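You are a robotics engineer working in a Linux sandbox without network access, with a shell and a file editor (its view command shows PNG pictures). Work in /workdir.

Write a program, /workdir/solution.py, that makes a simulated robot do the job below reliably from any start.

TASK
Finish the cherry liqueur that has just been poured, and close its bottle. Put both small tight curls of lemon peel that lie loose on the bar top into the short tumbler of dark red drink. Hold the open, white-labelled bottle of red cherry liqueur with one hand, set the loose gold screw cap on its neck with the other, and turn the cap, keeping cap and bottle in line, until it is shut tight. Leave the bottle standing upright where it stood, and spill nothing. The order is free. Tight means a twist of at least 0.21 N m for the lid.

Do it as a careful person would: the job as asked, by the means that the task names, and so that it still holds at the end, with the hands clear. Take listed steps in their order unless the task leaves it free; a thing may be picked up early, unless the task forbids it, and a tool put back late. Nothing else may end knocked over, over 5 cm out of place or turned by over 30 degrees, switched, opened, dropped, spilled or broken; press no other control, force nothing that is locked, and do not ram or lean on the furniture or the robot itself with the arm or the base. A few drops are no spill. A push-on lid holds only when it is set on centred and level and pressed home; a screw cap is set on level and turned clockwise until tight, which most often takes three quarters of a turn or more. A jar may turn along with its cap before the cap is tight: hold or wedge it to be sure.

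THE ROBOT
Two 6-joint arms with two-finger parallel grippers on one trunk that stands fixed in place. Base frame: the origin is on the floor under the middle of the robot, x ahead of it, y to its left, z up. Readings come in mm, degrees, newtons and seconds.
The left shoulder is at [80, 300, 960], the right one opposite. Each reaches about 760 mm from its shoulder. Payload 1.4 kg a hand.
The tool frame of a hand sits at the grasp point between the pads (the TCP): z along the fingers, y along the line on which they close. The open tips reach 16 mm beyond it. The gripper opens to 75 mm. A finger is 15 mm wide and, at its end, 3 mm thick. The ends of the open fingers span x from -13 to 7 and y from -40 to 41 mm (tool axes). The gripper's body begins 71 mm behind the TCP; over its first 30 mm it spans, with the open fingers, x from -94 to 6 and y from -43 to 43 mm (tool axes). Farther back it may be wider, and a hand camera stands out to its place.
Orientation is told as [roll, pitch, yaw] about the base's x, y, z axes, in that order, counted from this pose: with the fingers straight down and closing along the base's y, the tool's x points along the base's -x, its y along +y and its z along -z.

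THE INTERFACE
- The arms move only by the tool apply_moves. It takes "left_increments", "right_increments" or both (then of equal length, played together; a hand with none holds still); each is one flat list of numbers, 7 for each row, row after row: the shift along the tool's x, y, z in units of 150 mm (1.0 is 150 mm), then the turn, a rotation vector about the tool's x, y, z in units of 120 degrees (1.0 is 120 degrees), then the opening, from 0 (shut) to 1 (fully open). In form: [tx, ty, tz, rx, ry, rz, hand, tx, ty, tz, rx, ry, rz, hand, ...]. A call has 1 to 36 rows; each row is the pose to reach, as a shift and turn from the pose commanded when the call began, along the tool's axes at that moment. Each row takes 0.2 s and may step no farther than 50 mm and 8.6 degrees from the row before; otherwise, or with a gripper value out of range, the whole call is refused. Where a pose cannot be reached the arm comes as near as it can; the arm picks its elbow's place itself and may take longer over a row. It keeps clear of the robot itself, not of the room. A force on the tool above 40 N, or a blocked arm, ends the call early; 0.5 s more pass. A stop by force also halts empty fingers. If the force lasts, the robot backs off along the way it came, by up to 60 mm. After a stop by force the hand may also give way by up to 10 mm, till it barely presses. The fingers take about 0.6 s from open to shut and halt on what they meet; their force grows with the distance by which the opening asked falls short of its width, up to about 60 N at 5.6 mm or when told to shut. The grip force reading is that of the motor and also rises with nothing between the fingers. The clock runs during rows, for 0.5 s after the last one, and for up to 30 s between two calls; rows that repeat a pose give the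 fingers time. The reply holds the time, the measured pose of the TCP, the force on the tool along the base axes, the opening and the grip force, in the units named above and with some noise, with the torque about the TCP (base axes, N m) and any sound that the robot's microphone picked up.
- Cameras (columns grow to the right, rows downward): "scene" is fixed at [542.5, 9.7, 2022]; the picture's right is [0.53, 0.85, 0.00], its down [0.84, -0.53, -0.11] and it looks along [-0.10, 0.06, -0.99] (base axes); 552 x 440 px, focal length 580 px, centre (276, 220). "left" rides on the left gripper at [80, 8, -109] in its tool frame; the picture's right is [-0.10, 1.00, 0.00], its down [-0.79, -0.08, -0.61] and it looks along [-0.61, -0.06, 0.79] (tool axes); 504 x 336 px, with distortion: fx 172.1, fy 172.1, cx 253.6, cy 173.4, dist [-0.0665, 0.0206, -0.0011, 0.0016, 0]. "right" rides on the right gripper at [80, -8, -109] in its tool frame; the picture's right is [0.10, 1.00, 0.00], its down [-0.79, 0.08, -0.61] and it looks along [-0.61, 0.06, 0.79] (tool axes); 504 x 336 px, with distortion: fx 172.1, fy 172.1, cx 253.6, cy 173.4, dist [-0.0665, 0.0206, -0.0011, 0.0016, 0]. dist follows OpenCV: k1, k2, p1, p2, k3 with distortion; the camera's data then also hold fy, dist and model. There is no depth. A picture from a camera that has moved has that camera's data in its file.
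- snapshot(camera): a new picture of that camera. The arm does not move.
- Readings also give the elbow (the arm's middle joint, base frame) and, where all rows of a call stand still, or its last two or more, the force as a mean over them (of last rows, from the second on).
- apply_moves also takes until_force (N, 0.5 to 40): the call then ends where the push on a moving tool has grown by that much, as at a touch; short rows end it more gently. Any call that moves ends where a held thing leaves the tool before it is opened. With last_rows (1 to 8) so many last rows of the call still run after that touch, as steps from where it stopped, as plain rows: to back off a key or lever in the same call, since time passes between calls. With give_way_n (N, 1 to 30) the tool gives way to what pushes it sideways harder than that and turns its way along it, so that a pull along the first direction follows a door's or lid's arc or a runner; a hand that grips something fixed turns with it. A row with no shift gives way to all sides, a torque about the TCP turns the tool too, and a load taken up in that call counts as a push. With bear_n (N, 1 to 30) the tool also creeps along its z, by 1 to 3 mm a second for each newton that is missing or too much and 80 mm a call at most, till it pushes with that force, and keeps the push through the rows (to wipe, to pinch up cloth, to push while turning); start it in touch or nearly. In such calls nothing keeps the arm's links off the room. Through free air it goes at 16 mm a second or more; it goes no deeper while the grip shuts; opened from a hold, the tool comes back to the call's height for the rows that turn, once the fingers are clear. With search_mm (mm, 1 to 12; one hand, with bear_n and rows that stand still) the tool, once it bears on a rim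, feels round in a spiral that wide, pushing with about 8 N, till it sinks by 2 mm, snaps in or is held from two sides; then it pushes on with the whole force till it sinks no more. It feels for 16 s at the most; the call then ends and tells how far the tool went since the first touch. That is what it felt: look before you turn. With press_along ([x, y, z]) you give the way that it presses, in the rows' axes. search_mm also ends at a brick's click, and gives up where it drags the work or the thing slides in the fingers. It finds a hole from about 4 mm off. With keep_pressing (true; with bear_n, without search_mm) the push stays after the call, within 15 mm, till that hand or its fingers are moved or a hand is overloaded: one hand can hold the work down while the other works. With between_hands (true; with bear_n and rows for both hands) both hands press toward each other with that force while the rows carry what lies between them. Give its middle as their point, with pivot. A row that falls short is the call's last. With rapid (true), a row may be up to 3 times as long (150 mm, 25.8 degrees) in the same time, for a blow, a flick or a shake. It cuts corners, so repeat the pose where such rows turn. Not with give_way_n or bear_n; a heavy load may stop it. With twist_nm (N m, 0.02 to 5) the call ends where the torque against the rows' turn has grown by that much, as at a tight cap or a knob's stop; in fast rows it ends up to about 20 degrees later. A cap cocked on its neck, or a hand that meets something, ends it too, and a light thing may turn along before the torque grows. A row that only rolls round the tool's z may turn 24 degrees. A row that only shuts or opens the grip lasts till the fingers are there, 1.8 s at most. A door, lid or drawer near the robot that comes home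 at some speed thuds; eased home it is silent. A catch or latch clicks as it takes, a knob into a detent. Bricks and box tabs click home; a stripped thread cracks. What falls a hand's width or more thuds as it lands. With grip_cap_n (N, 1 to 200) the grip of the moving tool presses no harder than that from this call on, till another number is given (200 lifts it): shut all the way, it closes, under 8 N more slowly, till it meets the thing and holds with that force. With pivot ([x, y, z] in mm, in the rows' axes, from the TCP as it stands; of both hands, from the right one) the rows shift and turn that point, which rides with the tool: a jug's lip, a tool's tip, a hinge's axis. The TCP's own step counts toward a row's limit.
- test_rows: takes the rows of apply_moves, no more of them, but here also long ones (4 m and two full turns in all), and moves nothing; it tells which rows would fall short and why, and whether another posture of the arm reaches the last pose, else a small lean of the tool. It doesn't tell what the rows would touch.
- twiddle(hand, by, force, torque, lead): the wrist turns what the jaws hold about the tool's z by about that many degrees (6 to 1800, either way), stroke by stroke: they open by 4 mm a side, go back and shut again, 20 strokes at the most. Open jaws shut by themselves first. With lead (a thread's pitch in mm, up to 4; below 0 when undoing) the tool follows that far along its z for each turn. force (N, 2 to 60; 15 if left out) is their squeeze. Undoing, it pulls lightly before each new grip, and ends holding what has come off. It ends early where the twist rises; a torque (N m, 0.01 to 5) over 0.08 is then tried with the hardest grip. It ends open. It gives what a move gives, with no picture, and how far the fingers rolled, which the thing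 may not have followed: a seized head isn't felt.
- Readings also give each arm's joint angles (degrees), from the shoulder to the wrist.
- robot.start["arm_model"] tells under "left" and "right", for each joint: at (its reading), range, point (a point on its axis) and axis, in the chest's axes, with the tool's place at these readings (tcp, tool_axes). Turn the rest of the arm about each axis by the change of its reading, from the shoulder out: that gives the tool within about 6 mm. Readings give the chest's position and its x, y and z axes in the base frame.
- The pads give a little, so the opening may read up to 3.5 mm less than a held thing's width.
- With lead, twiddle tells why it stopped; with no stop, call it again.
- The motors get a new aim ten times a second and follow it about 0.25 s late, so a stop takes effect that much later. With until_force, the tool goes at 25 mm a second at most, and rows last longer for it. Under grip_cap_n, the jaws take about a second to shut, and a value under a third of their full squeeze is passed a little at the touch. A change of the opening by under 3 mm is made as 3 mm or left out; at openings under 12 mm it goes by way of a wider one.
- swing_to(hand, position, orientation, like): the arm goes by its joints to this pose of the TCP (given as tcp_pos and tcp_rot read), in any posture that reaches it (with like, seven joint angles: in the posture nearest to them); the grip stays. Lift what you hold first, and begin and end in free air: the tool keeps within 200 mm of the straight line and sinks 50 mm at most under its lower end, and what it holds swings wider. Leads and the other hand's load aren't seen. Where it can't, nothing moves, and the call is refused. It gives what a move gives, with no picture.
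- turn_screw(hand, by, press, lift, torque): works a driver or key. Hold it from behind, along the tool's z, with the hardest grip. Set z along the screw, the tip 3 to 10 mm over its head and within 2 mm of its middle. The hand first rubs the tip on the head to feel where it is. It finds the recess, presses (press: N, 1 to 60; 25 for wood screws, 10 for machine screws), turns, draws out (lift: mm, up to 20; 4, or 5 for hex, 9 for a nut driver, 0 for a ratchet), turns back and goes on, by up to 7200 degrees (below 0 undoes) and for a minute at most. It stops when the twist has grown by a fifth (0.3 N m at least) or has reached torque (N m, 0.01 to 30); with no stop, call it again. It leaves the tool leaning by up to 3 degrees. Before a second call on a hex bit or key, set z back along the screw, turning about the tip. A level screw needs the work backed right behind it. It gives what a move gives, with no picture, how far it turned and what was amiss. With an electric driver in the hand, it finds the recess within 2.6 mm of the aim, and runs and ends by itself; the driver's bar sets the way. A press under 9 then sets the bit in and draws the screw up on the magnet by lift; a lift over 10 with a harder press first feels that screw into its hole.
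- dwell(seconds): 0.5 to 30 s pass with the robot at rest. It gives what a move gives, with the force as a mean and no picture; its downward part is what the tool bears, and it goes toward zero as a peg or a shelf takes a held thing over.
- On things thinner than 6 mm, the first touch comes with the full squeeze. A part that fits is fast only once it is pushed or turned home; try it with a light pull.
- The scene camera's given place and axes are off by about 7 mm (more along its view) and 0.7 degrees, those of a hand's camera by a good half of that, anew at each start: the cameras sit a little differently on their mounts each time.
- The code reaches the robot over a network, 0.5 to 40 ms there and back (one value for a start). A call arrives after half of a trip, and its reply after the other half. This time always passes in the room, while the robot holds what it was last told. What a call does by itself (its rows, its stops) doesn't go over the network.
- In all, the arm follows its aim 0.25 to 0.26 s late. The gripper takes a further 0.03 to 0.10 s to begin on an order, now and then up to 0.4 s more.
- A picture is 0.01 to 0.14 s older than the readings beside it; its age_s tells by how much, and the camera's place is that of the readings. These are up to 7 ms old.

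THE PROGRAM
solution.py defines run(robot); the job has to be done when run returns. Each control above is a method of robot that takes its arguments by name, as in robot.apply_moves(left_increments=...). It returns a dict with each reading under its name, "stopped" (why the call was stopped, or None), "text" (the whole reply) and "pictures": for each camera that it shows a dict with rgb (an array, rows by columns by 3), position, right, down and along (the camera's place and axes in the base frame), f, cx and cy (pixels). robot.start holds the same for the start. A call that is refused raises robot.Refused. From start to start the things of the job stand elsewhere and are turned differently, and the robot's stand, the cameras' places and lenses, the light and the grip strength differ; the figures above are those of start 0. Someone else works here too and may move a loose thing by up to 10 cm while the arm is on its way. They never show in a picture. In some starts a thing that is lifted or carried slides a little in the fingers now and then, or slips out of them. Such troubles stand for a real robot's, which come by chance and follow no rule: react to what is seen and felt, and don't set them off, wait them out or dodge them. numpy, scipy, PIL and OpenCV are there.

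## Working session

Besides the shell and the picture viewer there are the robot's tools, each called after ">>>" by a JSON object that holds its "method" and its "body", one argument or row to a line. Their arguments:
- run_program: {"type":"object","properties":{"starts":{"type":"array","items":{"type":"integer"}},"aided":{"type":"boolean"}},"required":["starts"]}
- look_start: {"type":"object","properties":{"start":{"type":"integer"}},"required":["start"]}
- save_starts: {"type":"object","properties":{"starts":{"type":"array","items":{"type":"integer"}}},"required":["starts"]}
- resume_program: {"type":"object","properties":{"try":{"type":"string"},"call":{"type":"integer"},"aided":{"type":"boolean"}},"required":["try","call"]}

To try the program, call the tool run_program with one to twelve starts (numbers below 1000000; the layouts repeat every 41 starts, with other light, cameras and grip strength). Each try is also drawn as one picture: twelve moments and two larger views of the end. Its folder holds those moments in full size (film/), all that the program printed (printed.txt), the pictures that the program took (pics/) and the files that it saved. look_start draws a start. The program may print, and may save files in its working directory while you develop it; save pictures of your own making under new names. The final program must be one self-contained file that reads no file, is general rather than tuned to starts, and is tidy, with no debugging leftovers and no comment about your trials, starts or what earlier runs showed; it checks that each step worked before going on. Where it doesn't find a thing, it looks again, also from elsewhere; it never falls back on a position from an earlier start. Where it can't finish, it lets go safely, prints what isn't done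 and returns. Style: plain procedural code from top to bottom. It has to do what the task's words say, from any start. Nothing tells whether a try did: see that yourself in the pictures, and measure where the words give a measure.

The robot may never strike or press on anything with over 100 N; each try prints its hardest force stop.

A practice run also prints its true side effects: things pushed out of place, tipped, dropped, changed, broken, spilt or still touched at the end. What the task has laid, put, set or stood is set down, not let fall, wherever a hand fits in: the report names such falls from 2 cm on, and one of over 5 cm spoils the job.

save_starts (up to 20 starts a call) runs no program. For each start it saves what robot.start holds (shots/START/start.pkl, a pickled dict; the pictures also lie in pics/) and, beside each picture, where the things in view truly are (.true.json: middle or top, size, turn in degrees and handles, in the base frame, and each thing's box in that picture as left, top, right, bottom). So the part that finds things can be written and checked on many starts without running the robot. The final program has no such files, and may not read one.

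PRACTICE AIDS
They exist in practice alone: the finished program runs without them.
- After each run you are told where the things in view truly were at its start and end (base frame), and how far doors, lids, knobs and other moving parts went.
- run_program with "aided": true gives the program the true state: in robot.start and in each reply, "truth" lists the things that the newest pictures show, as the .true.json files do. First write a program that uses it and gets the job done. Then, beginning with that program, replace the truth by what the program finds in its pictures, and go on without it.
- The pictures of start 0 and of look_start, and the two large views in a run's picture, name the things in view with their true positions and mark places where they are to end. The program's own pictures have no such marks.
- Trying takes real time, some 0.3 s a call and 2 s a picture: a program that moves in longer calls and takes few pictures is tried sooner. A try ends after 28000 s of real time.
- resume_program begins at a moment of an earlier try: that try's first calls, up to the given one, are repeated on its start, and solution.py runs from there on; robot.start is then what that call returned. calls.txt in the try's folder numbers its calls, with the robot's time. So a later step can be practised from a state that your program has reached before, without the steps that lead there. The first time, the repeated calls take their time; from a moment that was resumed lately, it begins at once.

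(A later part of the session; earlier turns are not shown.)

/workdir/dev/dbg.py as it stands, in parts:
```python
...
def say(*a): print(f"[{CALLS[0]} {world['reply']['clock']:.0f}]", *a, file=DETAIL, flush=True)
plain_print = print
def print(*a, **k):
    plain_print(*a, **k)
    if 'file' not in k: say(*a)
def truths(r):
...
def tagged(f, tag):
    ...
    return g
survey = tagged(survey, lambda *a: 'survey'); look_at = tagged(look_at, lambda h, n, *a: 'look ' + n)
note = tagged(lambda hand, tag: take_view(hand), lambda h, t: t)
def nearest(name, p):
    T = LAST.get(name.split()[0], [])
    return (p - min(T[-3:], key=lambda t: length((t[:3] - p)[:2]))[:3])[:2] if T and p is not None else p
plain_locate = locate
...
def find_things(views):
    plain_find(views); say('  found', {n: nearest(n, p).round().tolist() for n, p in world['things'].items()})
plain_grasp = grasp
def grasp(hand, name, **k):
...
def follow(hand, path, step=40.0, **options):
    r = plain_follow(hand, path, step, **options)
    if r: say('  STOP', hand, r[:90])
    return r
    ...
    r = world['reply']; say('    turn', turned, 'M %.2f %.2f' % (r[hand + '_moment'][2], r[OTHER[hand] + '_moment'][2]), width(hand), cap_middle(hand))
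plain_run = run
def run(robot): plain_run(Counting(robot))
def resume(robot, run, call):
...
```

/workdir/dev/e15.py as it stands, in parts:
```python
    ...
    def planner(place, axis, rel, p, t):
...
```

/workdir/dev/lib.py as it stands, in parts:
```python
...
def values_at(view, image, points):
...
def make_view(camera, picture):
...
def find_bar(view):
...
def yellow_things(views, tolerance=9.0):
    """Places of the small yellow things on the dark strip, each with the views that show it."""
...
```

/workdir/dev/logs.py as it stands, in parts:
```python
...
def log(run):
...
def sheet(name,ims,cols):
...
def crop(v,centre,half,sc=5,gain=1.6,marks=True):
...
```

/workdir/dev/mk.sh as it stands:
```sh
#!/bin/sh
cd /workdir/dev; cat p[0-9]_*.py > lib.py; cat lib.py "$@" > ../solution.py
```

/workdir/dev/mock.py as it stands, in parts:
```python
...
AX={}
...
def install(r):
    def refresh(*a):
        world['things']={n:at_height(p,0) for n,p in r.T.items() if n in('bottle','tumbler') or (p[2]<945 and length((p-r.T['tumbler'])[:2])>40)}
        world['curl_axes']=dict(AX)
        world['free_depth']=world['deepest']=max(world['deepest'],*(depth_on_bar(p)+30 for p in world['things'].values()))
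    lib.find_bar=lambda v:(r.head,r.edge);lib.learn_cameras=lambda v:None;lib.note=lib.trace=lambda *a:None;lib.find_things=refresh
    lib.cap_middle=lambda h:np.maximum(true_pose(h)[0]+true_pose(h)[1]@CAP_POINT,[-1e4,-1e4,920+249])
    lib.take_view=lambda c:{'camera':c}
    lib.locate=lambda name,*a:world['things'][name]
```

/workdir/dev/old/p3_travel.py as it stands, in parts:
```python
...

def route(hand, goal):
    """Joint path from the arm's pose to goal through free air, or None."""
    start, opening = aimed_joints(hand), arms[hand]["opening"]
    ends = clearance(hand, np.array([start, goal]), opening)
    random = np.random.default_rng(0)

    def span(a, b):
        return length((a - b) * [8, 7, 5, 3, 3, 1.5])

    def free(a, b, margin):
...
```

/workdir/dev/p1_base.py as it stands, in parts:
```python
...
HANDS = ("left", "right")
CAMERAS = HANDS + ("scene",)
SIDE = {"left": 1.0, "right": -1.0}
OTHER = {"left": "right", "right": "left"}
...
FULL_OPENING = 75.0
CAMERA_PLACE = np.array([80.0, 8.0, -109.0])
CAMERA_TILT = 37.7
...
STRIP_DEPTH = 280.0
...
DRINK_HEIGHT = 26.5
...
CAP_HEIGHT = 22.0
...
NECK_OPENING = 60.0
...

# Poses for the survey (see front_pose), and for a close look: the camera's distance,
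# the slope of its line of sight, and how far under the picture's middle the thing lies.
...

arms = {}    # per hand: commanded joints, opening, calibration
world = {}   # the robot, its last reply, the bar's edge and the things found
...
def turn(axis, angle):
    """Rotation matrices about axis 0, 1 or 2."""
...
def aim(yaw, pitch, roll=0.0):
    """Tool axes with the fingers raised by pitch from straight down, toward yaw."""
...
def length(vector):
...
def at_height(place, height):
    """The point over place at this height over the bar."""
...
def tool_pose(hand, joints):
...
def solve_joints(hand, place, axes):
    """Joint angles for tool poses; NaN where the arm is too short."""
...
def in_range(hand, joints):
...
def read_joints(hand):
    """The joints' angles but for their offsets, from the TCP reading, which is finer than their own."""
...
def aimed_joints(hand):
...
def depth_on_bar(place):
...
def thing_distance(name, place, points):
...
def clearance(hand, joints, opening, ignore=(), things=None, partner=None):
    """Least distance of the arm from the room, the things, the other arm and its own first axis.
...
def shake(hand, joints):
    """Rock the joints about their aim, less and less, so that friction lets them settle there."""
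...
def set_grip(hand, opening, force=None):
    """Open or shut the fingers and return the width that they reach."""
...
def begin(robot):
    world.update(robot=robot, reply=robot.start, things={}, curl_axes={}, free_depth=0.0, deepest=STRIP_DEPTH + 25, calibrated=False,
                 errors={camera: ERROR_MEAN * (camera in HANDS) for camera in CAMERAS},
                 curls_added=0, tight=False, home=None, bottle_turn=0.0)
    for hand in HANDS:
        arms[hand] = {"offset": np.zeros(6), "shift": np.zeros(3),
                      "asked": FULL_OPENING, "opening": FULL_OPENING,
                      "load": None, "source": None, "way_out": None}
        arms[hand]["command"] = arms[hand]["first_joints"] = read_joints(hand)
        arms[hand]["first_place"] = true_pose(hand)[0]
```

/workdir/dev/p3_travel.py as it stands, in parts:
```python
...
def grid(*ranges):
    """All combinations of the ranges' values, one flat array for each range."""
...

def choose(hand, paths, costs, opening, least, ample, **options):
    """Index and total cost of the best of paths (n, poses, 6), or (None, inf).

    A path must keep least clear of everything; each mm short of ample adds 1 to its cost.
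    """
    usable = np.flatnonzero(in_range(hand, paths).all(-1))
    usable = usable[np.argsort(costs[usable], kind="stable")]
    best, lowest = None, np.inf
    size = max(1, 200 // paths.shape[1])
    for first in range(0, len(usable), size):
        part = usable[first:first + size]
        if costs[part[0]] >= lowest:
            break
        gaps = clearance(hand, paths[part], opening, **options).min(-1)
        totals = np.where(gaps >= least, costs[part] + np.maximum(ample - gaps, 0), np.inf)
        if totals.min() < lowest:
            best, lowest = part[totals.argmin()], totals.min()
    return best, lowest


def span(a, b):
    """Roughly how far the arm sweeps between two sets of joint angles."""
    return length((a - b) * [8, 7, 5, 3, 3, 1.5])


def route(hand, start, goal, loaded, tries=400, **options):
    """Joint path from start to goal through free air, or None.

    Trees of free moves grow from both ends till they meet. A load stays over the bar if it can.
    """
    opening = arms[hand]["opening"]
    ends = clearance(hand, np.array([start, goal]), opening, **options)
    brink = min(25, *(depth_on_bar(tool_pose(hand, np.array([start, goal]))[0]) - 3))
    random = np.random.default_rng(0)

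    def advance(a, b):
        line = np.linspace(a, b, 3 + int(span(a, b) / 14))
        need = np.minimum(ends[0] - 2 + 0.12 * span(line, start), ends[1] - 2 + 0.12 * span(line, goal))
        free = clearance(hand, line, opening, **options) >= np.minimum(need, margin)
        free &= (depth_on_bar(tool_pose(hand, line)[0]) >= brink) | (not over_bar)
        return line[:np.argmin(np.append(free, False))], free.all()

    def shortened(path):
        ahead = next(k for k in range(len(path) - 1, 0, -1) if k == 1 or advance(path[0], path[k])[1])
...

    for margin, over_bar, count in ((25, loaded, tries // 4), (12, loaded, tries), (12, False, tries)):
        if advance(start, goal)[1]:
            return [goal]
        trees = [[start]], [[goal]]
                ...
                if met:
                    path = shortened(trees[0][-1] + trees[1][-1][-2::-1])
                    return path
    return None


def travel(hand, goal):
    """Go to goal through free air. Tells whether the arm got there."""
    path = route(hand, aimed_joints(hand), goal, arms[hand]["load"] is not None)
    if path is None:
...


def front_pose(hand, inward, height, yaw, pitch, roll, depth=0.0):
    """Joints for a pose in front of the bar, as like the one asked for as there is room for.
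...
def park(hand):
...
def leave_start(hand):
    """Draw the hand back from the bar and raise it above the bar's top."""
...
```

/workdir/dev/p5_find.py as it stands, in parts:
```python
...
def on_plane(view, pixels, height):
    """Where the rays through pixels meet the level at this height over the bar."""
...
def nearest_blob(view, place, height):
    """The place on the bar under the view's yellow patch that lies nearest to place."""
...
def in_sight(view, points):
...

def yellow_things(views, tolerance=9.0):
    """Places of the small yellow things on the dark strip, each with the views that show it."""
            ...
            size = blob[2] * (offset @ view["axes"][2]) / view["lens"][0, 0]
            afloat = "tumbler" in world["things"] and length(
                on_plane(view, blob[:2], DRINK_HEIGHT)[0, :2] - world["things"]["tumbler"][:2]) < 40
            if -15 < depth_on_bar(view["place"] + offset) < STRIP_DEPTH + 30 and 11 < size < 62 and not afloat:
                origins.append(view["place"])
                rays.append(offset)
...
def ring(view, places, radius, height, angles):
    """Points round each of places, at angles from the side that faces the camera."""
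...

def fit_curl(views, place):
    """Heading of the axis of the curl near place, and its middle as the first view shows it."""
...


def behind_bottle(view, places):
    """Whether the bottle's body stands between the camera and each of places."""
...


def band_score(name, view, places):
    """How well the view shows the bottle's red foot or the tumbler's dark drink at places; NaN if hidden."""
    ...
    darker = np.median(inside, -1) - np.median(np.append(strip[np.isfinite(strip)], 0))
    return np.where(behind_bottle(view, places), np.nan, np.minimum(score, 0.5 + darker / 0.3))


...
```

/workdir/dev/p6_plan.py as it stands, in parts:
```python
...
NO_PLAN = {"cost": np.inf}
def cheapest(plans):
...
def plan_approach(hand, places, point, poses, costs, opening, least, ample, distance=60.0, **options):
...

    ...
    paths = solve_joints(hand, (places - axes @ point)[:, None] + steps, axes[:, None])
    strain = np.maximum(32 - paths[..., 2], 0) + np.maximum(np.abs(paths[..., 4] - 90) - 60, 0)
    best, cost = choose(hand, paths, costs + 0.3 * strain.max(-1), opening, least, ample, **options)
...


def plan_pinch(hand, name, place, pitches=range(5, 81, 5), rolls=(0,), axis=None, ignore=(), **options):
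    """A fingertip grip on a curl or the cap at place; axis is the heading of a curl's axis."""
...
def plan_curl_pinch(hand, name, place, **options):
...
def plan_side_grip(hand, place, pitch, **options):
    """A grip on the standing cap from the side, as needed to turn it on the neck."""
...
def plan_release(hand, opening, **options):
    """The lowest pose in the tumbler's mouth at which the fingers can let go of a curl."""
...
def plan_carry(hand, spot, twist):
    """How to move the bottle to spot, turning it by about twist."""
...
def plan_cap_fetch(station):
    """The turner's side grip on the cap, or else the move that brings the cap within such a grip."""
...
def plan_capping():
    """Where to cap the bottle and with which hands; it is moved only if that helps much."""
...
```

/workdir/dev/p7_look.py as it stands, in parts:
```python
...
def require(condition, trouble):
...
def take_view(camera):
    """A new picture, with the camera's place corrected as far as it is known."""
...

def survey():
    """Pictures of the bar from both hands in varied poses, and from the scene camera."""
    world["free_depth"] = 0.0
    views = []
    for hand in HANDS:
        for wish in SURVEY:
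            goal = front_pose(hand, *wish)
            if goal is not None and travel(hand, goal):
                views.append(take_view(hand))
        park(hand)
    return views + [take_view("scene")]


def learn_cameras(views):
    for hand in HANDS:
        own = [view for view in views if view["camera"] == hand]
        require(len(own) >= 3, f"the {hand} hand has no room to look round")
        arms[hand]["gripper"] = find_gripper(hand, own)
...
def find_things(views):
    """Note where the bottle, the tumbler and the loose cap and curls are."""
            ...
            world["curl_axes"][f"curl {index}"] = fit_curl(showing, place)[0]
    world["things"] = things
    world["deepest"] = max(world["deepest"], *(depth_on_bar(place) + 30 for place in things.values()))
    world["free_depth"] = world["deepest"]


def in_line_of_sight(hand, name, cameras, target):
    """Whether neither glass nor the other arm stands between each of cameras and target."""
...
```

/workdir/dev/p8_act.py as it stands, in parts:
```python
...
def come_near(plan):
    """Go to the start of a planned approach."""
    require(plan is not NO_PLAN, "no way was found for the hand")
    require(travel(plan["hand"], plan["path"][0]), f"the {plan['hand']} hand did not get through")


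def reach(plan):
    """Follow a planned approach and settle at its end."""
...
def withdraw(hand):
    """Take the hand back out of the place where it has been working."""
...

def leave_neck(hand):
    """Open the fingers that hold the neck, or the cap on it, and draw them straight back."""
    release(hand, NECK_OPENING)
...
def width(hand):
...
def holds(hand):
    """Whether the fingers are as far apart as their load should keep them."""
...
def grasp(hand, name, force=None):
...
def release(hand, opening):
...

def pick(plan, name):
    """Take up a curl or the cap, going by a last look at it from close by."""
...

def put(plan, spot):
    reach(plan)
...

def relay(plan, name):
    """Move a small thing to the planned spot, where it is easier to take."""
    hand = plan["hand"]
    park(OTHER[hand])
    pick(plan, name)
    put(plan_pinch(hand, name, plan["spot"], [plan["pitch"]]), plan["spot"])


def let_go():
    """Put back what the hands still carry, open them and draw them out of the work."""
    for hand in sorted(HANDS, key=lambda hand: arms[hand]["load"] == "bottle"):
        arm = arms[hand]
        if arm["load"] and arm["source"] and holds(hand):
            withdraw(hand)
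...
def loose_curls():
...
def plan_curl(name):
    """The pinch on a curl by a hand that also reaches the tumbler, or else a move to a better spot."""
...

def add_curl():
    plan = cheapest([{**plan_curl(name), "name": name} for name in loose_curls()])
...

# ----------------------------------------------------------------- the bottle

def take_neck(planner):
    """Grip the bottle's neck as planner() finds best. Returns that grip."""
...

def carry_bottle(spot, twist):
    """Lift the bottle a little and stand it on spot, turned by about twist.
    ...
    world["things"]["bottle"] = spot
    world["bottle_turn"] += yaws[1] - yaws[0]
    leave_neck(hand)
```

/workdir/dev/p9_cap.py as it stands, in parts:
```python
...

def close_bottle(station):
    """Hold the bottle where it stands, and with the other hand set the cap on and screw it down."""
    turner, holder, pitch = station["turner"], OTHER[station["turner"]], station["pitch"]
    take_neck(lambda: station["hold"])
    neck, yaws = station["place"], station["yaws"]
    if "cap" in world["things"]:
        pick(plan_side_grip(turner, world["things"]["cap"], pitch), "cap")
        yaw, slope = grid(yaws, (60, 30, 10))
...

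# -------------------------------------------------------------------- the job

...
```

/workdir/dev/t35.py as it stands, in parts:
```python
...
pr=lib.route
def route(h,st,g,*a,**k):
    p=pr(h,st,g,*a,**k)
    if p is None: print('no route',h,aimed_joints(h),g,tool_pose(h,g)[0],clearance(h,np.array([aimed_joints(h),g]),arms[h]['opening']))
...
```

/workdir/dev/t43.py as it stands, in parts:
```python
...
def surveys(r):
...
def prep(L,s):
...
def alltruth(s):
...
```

```bash
cd /workdir/dev; cat > ed.py <<'E'
def sub(f,a,b):
    s=open(f).read(); assert s.count(a)>=1,(f,a); open(f,'w').write(s.replace(a,b))
def block(f,a,b,new):
    s=open(f).read();i=s.index(a);j=s.index(b,i) if b else len(s);open(f,'w').write(s[:i]+new+s[j:])
E
python - <<'E'
from ed import *
# setbacks
sub('p3_travel.py','''    A path must keep least clear of everything; each mm short of ample adds 1 to its cost.
    """
    usable = np.flatnonzero(in_range(hand, paths).all(-1))
''','''    A path must keep least clear of everything; each mm short of ample adds 1 to its cost.
    Paths that end near a pose where something went wrong cost more.
    """
    costs = costs + sum(10 * (span(paths[:, -1], pose) < 100) for pose in arms[hand]["setbacks"])
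    usable = np.flatnonzero(in_range(hand, paths).all(-1))
''')
s=open('p3_travel.py').read();i=s.index('def span(');j=s.index('def route(');sp=s[i:j];s=s[:i]+s[j:];s=s.replace('def choose(',sp+'def choose(');open('p3_travel.py','w').write(s)
sub('p3_travel.py','def route(hand, start, goal, loaded, tries=400, **options):','def route(hand, goal):')
sub('p3_travel.py','"""Joint path from start to goal through free air, or None.','"""Joint path from the arm\'s pose to goal through free air, or None.')
sub('p3_travel.py','''    opening = arms[hand]["opening"]
    ends = clearance(hand, np.array([start, goal]), opening, **options)''','''    start, opening, loaded = aimed_joints(hand), arms[hand]["opening"], arms[hand]["load"] is not None
    ends = clearance(hand, np.array([start, goal]), opening)''')
sub('p3_travel.py','clearance(hand, line, opening, **options) >=','clearance(hand, line, opening) >=')
sub('p3_travel.py','((25, loaded, tries // 4), (12, loaded, tries), (12, False, tries))','((25, loaded, 100), (12, loaded, 400), (12, False, 600))')
sub('p3_travel.py','''                    path = shortened(trees[0][-1] + trees[1][-1][-2::-1])
                    return path''','''                    return shortened(trees[0][-1] + trees[1][-1][-2::-1])''')
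sub('p3_travel.py','route(hand, aimed_joints(hand), goal, arms[hand]["load"] is not None)','route(hand, goal)')
sub('t35.py','''def route(h,st,g,*a,**k):
    p=pr(h,st,g,*a,**k)''','''def route(h,g):
    p=pr(h,g)''')
sub('p1_base.py','"load": None, "source": None, "way_out": None}','"load": None, "source": None, "way_out": None, "setbacks": []}')
sub('p1_base.py','curls_added=0, tight=False, home=None, bottle_turn=0.0)','surveys=0, last_goal=None, curls_added=0, capped=False, tight=False, home=None, bottle_turn=0.0)')
sub('p6_plan.py','''    strain = np.maximum(32 - paths[..., 2], 0) + np.maximum''','''    strain = np.maximum(42 - paths[..., 2], 0) + np.maximum''')
block('p1_base.py','# Poses for the survey','arms = {}','''# Poses for the survey (see front_pose), and how much they vary when it is repeated.
SURVEY = np.array([[-70, 190, 45, 50, 15], [0, 150, -15, 25, -30], [130, 290, 30, 38, 15],
                   [210, 250, -15, 45, -20], [200, 150, 15, 40, 0], [90, 150, 20, 70, 0]])
SURVEY_PLAY = np.array([50, 30, 12, 8, 10])

''')
block('p7_look.py','def survey(','def learn_cameras','''def survey():
    """Pictures of the bar from both hands in varied poses, and from the scene camera."""
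    world["free_depth"] = 0.0
    random = np.random.default_rng(world["surveys"])
    wishes = SURVEY + min(world["surveys"], 1) * SURVEY_PLAY * random.uniform(-1, 1, SURVEY.shape)
    world["surveys"] += 1
    views = []
    for hand in HANDS:
        for wish in wishes:
            goal = front_pose(hand, *wish)
            if goal is not None and travel(hand, goal):
                views.append(take_view(hand))
        park(hand)
    return views + [take_view("scene")]


''')
sub('p7_look.py','''    world["things"] = things
''','''    world["things"] = things
    world["capped"] = "cap" not in things and cap_on_neck(views, things["bottle"])
''')
sub('p5_find.py','def fit_curl(','''def cap_on_neck(views, bottle):
    """Whether most views show gold at the top of the bottle."""
    shares = []
    for view in views:
        points = np.vstack([ring(view, bottle, 15, height, np.arange(-60, 61, 20)) for height in (241, 247, 253)])
        if in_sight(view, points).all():
            shares.append(values_at(view, view["yellow"].astype(np.float32), points).mean())
    return bool(shares) and np.median(shares) > 0.3


def fit_curl(''')
block('p7_look.py','def in_line_of_sight(',None,'''def confirm(name):
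    """Make sure with all cameras that the bottle or tumbler has not been moved."""
    views = [take_view(camera) for camera in CAMERAS]
    require(glass_evidence(name, views, world["things"][name]) >= 0, f"the {name} is no longer where it was")


def plan_look(hand, name, yaw):
    """Joints from which the hand's camera looks down on a small thing from close by, about along yaw."""
    swing, distance, slope, below = grid(range(-60, 61, 15), (150, 180, 220, 260), (45, 35, 25), (18, 28, 8))
    target = at_height(world["things"][name], 10)
    cameras = target - distance[:, None] * (turn(2, yaw + swing) @ turn(1, slope))[..., 0]
    axes = aim(yaw + swing, 90 - CAMERA_TILT - slope + below)
    poses = solve_joints(hand, cameras - axes @ (CAMERA_PLACE * [1, SIDE[hand], 1]), axes)
    sight = np.linspace(target, cameras, 20)
    gaps = [thing_distance(glass, world["things"][glass], sight) for glass in ("bottle", "tumbler")]
    poses[np.min(gaps, axis=(0, 1)) < 15] = np.nan
    costs = 0.15 * np.abs(swing) + 0.1 * distance + 0.4 * (45 - slope) + 0.25 * np.abs(below - 18)
    best, _ = choose(hand, poses[:, None], costs, arms[hand]["opening"], 15, 30)
    return None if best is None else poses[best]


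def locate(name, view):
    """Where the view shows a curl or the cap, near its noted place; None if it is not there."""
    place = world["things"][name]
    if not len(view["blobs"]):
        return None
    spot = nearest_blob(view, place, CAP_HEIGHT / 2)
    if name != "cap":
        axis, spot = fit_curl([view], place)
        if abs((axis - world["curl_axes"][name] + 90) % 180 - 90) > 25:
            return None
    return spot if length(spot - place) < 16 else None
''')
sub('p8_act.py','''    require(plan is not NO_PLAN, "no way was found for the hand")
''','''    require(plan is not NO_PLAN, "no way was found for the hand")
    world["last_goal"] = plan["hand"], plan["path"][-1]
''')
block('p8_act.py','def pick(','def put(','''def pick(hand, name, planner):
    """Take up a curl or the cap as planner(place) finds best, going by a last look from close by."""
    plan = planner(world["things"][name])
    require(plan is not NO_PLAN, f"the {name} is out of reach")
    set_grip(hand, plan["opening"])
    if plan["pitch"] < 60:
        come_near(plan)
    else:
        goal = plan_look(hand, name, plan["yaw"])
        require(goal is not None and travel(hand, goal), f"there is no room to look at the {name}")
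    world["tag"] = "near " + name
    place = locate(name, take_view(hand))
    require(place is not None, f"the {name} is no longer where it was")
    places, axes = tool_pose(hand, plan["path"])
    path = solve_joints(hand, places + place - world["things"][name], axes)
    world["things"][name] = place
    if in_range(hand, path).all():
        plan = {**plan, "path": path}
    else:
        plan = cheapest([planner(place), {**plan, "cost": 1000}])
    reach(plan)
    grasp(hand, name)
    note(hand, "held " + name)
    arms[hand]["source"] = plan, world["things"].pop(name)
    withdraw(hand)
    require(holds(hand), f"the {name} slipped out of the fingers")


''')
block('p8_act.py','def relay(','def let_go(','''def relay(plan, name):
    """Move a small thing to the planned spot, where it is easier to take."""
    hand = plan["hand"]
    park(OTHER[hand])
    if name == "cap":
        pick(hand, name, lambda place: plan_pinch(hand, name, place, [plan["pitch"]]))
        put(plan_pinch(hand, name, plan["spot"], [plan["pitch"]]), plan["spot"])
    else:
        pick(hand, name, lambda place: plan_curl_pinch(hand, name, place))
        put(plan_pinch(hand, name, plan["spot"]), plan["spot"])


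''')
block('p8_act.py','def add_curl(','# ----------------------------------------------------------------- the bottle','''def add_curl(hand, name):
    park(OTHER[hand])
    pick(hand, name, lambda place: plan_curl_pinch(hand, name, place))
    plan = plan_release(hand, width(hand) + 10)
    come_near(plan)
    confirm("tumbler")
    require(holds(hand), "the curl slipped out of the fingers")
    world["curls_added"] += 1
    reach(plan)
    note(hand, "in tumbler")
    release(hand, plan["opening"])
    shake(hand, aimed_joints(hand))
    withdraw(hand)
    note(hand, "released")


def add_curls():
    require(loose_curls(), "a curl is not in sight")
    while loose_curls():
        plan = cheapest([{**plan_curl(name), "name": name} for name in loose_curls()])
        require(plan["cost"] < np.inf, "a curl is out of reach")
        if "spot" in plan:
            return relay(plan, plan["name"])
        add_curl(plan["hand"], plan["name"])


''')
block('p8_act.py','def take_neck(','def carry_bottle(','''def take_neck(plan):
    require(plan is not NO_PLAN, "the bottle cannot be held")
    hand = plan["hand"]
    park(OTHER[hand])
    set_grip(hand, NECK_OPENING)
    come_near(plan)
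    confirm("bottle")
    reach(plan)
    grasp(hand, "bottle")


''')
sub('p8_act.py','''    for hand in HANDS:
        park(hand)
    plan = take_neck(lambda: cheapest([plan_carry(hand, spot, twist) for hand in HANDS]))
''','''    plan = cheapest([plan_carry(hand, spot, twist) for hand in HANDS])
    take_neck(plan)
''')
sub('p8_act.py','''    leave_neck(hand)
''' if 0 else '''    world["bottle_turn"] += yaws[1] - yaws[0]
    leave_neck(hand)
''','''    world["bottle_turn"] += yaws[1] - yaws[0]
    leave_neck(hand)


def return_bottle():
    carry_bottle(world["home"], -world["bottle_turn"])
''')
sub('p9_cap.py','def close_bottle(station):','def screw_cap_on(station):')
sub('p9_cap.py','take_neck(lambda: station["hold"])','take_neck(station["hold"])')
sub('p9_cap.py','pick(plan_side_grip(turner, world["things"]["cap"], pitch), "cap")','pick(turner, "cap", lambda place: plan_side_grip(turner, place, pitch))')
block('p9_cap.py','# -------------------------------------------------------------------- the job',None,'''def close_bottle():
    require("cap" in world["things"] or world["capped"], "the cap is not in sight")
    station = plan_capping()
    require(station is not NO_PLAN, "no way was found to cap the bottle")
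    if station["place"] is not world["things"]["bottle"]:
        return carry_bottle(station["place"], 0)
    fetch = plan_cap_fetch(station)
    if "spot" in fetch:
        relay(fetch, "cap")
    screw_cap_on(station)


# -------------------------------------------------------------------- the job

def look_round():
    for hand in HANDS:
        park(hand)
        set_grip(hand, FULL_OPENING)
    views = survey()
    if not world["calibrated"]:
        learn_cameras(views)
    find_things(views)


def undone():
    """The steps that are still to do by the last look round, each with what is amiss."""
    steps = {}
    if loose_curls() or world["curls_added"] < 2:
        steps[add_curls] = "the curls are not both in the drink"
    if not (world["capped"] and world["tight"]):
        steps[close_bottle] = "the cap is not on tight"
    if world["home"] is not None and length(world["things"]["bottle"] - world["home"]) > 20:
        steps[return_bottle] = "the bottle is not back in its place"
    return steps


def attempt(step):
    """Run a step and tell whether it went through; if not, note the pose at which it failed."""
    world["last_goal"] = None
    try:
        step()
        return True
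    except (RuntimeError, ValueError, world["robot"].Refused) as trouble:
        print("Trouble:", trouble)
        if world["last_goal"] is not None:
            hand, pose = world["last_goal"]
            arms[hand]["setbacks"].append(pose)
        return False


def run(robot):
    begin(robot)
    world["bar_heading"], world["bar_edge"] = find_bar(make_view("scene", robot.start["pictures"]["scene"]))
    for hand in HANDS:
        leave_start(hand)
    tried = []
    for _ in range(MOST_ROUNDS):
        if attempt(let_go) and attempt(look_round):
            steps = [step for step in undone() if tried.count(step) < MOST_TRIES]
            if not steps:
                break
            tried.append(steps[0])
            attempt(steps[0])
    attempt(let_go)
    print("Not done: " + "; ".join(undone().values()) if undone() else "Done.")
''')
sub('p1_base.py','arms = {} ','MOST_TRIES = 6\nMOST_ROUNDS = 20\n\narms = {} ')
sub('mock.py',"        world['curl_axes']=dict(AX)\n","        world['curl_axes']=dict(AX);world['capped']=r.T['cap'][2]>1100\n")
sub('mock.py',"    lib.take_view=","    lib.confirm=lambda n:None\n    lib.take_view=")
sub('dbg.py',"look_at = tagged(look_at, lambda h, n, *a: 'look ' + n)","confirm = tagged(confirm, lambda n: 'confirm ' + n)")
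sub('dbg.py',"if r: say('  STOP', hand, r[:90])","if r: say('  STOP', hand, r[:70], 'F', world['reply'][hand + '_force'], 'q', read_joints(hand))")
sub('dbg.py',"for n, p in world['things'].items()})","for n, p in world['things'].items()}, 'capped', world['capped'])")
sub('dbg.py',"plain_grasp = grasp","""plain_evidence = glass_evidence
def glass_evidence(name, views, place):
    if len(views) == 3: say('  evidence', name, ['%.2f' % plain_evidence(name, [v], place) for v in views])
    return plain_evidence(name, views, place)
plain_grasp = grasp""")
sub('dbg.py',"""    T = LAST.get(name.split()[0], [])
    return (p - min(T[-3:],""","""    T = LAST.get(name.split()[0], [])
    return (p - min(T[-9:],""")
sub('dbg.py',"def print(*a, **k):\n    plain_print(*a, **k)\n","SAID = set()\ndef print(*a, **k):\n    if 'file' in k or str(a) not in SAID: plain_print(*a, **k)\n    SAID.add(str(a))\n")
sub('dbg.py',"plain_run = run\n","plain_run = run; MOST_TRIES = 4\n")
E
sh mk.sh dbg.py; cat > m.sh <<'E'
python t34.py "$@" 2>&1 | cut -c1-220 | awk '{ if ($0 !~ /turn -?[0-9]+ Done.$/ || $11>0 || $9>15) print; else n++ } END {print n, "plain"}'
E
timeout 560 sh m.sh; python - <<'E'
from t43 import *
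for r in ('027_start0','027_start1','027_start2','027_start7'):
    L,S=surveys(r)
    for s in S:
        V=prep(L,s)
        if V is None: continue
        world.update(deepest=305);find_things(V);T=alltruth(s)
        sh=[]
        for view in V:
            points = np.vstack([ring(view, world['things']['bottle'], 15, height, np.arange(-60, 61, 20)) for height in (241, 247, 253)])
            if in_sight(view, points).all(): sh.append(round(float(values_at(view, view["yellow"].astype(np.float32), points).mean()),1))
        print(r,list(world['things'])[2:],world['capped'],[t[2] for t in T['cap'] if t[0]<750],[t[2] for t in T.get('curl',[])],sh)
E
```

```text
19 surveys 8 calls 270 t 519 cpu 10 floor 0 b [0. 0.] turn 0 Trouble: a curl is out of reach | Not done: the curls are not both in the drink
22 surveys 10 calls 316 t 641 cpu 7 floor 0 b [0. 0.] turn 0 Trouble: a curl is not in sight | Not done: the curls are not both in the drink
33 surveys 5 calls 245 t 488 cpu 6 floor 7 b [-0. -0.] turn 0 Done.
38 plainTraceback (most recent call last):
  File "<stdin>", line 7, in <module>
  File "/workdir/dev/lib.py", line 1210, in find_things
    world["curl_axes"][f"curl {index}"] = fit_curl(showing, place)[0]
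    ~~~~~^^^^^^^^^^^^^
KeyError: 'curl_axes'
```

```bash
cd /workdir/dev; python - <<'E'
from t43 import *
for r in ('027_start0','027_start1','027_start2','027_start7'):
    L,S=surveys(r)
    for s in S:
        V=prep(L,s)
        if V is None: continue
        world.update(deepest=305,curl_axes={});find_things(V);T=alltruth(s)
        sh=[]
        for view in V:
            points = np.vstack([ring(view, world['things']['bottle'], 15, height, np.arange(-60, 61, 20)) for height in (241, 247, 253)])
            if in_sight(view, points).all(): sh.append(round(float(values_at(view, view["yellow"].astype(np.float32), points).mean()),1))
        print(r,list(world['things'])[2:],world['capped'],[int(t[2]) for t in T.get('cap',[]) if t[0]<750],[int(t[2]) for t in T.get('curl',[])],sh)
E
```

```text
027_start0 ['cap', 'curl 1', 'curl 2'] False [931] [928, 928] [0.0, 0.0, 0.0, 0.0, 0.0]
027_start0 ['cap', 'curl 1', 'curl 2'] False [931] [928, 928] [0.0, 0.0, 0.0, 0.0, 0.0, 0.0]
027_start0 [] True [1165] [940, 942] [0.9, 0.9, 0.8, 0.9, 1.0]
027_start1 ['cap', 'curl 1', 'curl 2'] False [931] [928, 928] [0.0, 0.0, 0.0, 0.0, 0.0]
027_start1 ['cap', 'curl 1', 'curl 2'] False [931] [928, 928] [0.0, 0.0, 0.0, 0.0, 0.0]
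027_start1 ['cap', 'curl 1', 'curl 2'] False [931] [928, 928] [0.0, 0.0, 0.0, 0.0, 0.0]
027_start1 ['cap', 'curl 1'] False [931] [928, 8] [0.0, 0.0, 0.0, 0.0, 0.0]
027_start1 ['cap', 'curl 1'] False [931] [928] [0.0, 0.0, 0.0, 0.0, 0.0]
027_start1 ['cap'] False [931] [940] [0.0, 0.0, 0.0, 0.0, 0.0]
027_start1 ['cap'] False [931] [] [0.0, 0.0, 0.0, 0.0]
027_start1 [] True [1165] [] [0.8, 1.0, 0.9, 0.8, 1.0]
027_start2 ['cap', 'curl 1', 'curl 2'] False [931] [928, 928] [0.0, 0.0, 0.0, 0.0, 0.0, 0.0, 0.0, 0.0, 0.0]
027_start2 ['cap', 'curl 1', 'curl 2'] False [931] [928, 928] [0.0, 0.0, 0.0, 0.0, 0.0, 0.0, 0.0, 0.0]
027_start2 ['cap', 'curl 1'] False [931] [928, 8] [0.0, 0.0, 0.0, 0.0, 0.0, 0.0, 0.0, 0.0]
027_start2 ['curl 0'] True [1165] [940, 8] [1.0, 0.9, 0.9, 0.1, 0.5, 1.0, 0.5, 1.0]
027_start2 [] True [1165] [8] [1.0, 0.8, 0.9, 0.3, 0.7, 1.0, 0.5, 0.9]
027_start2 [] True [1165] [8] [1.0, 0.9, 0.9, 0.2, 0.5, 1.0, 0.5, 0.9]
027_start2 ['curl 0'] True [1165] [8] [1.0, 0.9, 0.9, 0.1, 0.5, 1.0, 0.5, 0.9]
027_start2 [] True [1165] [8] [1.0, 0.9, 0.9, 0.2, 0.5, 1.0, 0.5, 1.0]
027_start7 ['cap', 'curl 1', 'curl 2'] False [931] [928, 928] [0.0, 0.0]
027_start7 [] True [1165] [940, 940] [1.0, 0.8]
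```

```bash
cd /workdir/dev; python - <<'E'
from t43 import *
L,S=surveys('027_start2');V=prep(L,S[3]);world.update(deepest=305,curl_axes={});find_things(V);print(world['things'],world['bar_edge'])
ims=[]
for p,o in yellow_things(V):
    if len(o)>=3: print(p,o)
    if len(o)>=4:
        for i in o: ims.append(crop(V[i],p,(40,40),3,1.5,False))
sheet('a',ims,4)
E
```

```text
{'bottle': array([520.2, 119.6, 920. ]), 'tumbler': array([675.4,  70.8, 920. ]), 'curl 0': array([514.7, 118.6, 920. ])} 481.0
[514.7 118.6 929. ] [ 4  8 10 11]
```

View /workdir/pics/a.png

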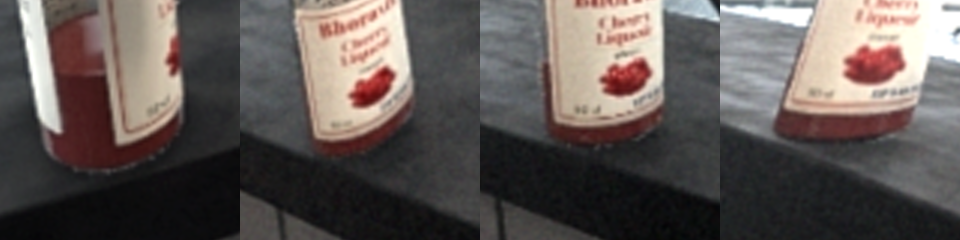

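```bash
cd /workdir/dev; python - <<'E'
from ed import *
block('p5_find.py','def behind_bottle(','def band_score','')
sub('p5_find.py','def yellow_things(','''def behind_bottle(view, places, margin):
    """Whether the bottle stands within margin of the line from the camera to each of places."""
    line = at_height(places, 12)[..., None, :]
    line = line + np.linspace(0, 1, 30)[:, None] ** 1.5 * (view["place"] - line)
    return thing_distance("bottle", world["things"]["bottle"], line).min(-1) < margin


def in_glass(view, pixel):
    """Whether a pixel shows the bottle or the drink, once their places are known."""
    if "tumbler" not in world["things"]:
        return False
    afloat = length((on_plane(view, pixel, DRINK_HEIGHT)[0] - world["things"]["tumbler"])[:2]) < 40
    return afloat or behind_bottle(view, on_plane(view, pixel, 12)[0], 0)


def yellow_things(''')
sub('p5_find.py','''            afloat = "tumbler" in world["things"] and length(
                on_plane(view, blob[:2], DRINK_HEIGHT)[0, :2] - world["things"]["tumbler"][:2]) < 40
            if -15 < depth_on_bar(view["place"] + offset) < STRIP_DEPTH + 30 and 11 < size < 62 and not afloat:
''','''            on_strip = -15 < depth_on_bar(view["place"] + offset) < STRIP_DEPTH + 30
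            if on_strip and 11 < size < 62 and not in_glass(view, blob[:2]):
''')
sub('p5_find.py','behind_bottle(view, places), np.nan','behind_bottle(view, places, 12), np.nan')
E
sh mk.sh dbg.py; cat > t44.py <<'E'
from t43 import *
def one(r):
    L,S=surveys(r);out=[]
    for k,s in enumerate(S[:5]):
        V=prep(L,s)
        if V is None: continue
        world.update(deepest=305,curl_axes={});find_things(V);T=alltruth(s);th=world['things']
        true=[t for n in ('cap','curl') for t in T.get(n,[]) if 900<t[2]<935]
        Y=yellow_things(V);own=[max([len(o) for p,o in Y if length((p-t[:3])[:2])<14],default=0) for t in true]
        false=[len(o) for p,o in Y if all(length((p-t[:3])[:2])>14 for t in true)]
        out.append(f"{own}/{max(false,default=0)}"+('!' if len(true)!=len(th)-2 else ''))
    return r+' '+' '.join(out)
if __name__=='__main__':
  R=[os.path.basename(os.path.dirname(p)) for p in sorted(glob.glob('/workdir/runs/0*/log.pkl')) if os.path.basename(os.path.dirname(p))[:3] in sys.argv[1:]]
  with Pool(2) as p:
    for l in p.imap(one,R): print(l)
E
python t44.py 027 030
```

```text
027_start0 [11, 11, 10]/0 [11, 10, 10]/0 []/0
027_start1 [13, 10, 12]/0 [11, 10, 12]/0 [11, 11, 12]/0 [11, 12]/0 [11, 10]/0
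027_start2 [8, 12, 12]/1 [7, 12, 13]/0 [7, 12]/2 []/1 []/2
027_start3 [13, 12, 10]/0 [13, 10, 11]/0 [8]/1 [8]/0 [8]/0
027_start4 [10, 8, 6]/1 [10, 8, 5]/1 [10, 8, 6]/1 [10, 8]/1 []/1
027_start7 [13, 12, 12]/2 []/2
030_start13 [9, 13, 12]/0 [9, 13]/0 [10]/0 [10]/0 [9]/0
030_start14 [10, 12, 12]/0 [8]/1 [8]/1 [8]/1 [8]/1
030_start15 [11, 10, 11]/0 [11, 10, 11]/1 [11, 10, 11]/1 [9]/1 [9]/1
030_start16 [11, 6, 11]/0 [11, 6, 11]/1 [11, 6, 11]/0 [11, 6, 11]/0 [11]/0
030_start17 [10, 11, 10]/1 [10, 11]/0 [8]/1 [9]/1 [9]/0
030_start20 [9, 12, 11]/1
030_start22 [13, 11, 12]/0 [12]/0 [9]/0 [9]/0 [9]/0
030_start23 [13, 9, 10]/0 [11]/0 [10]/0 [10]/0 [10]/0
```

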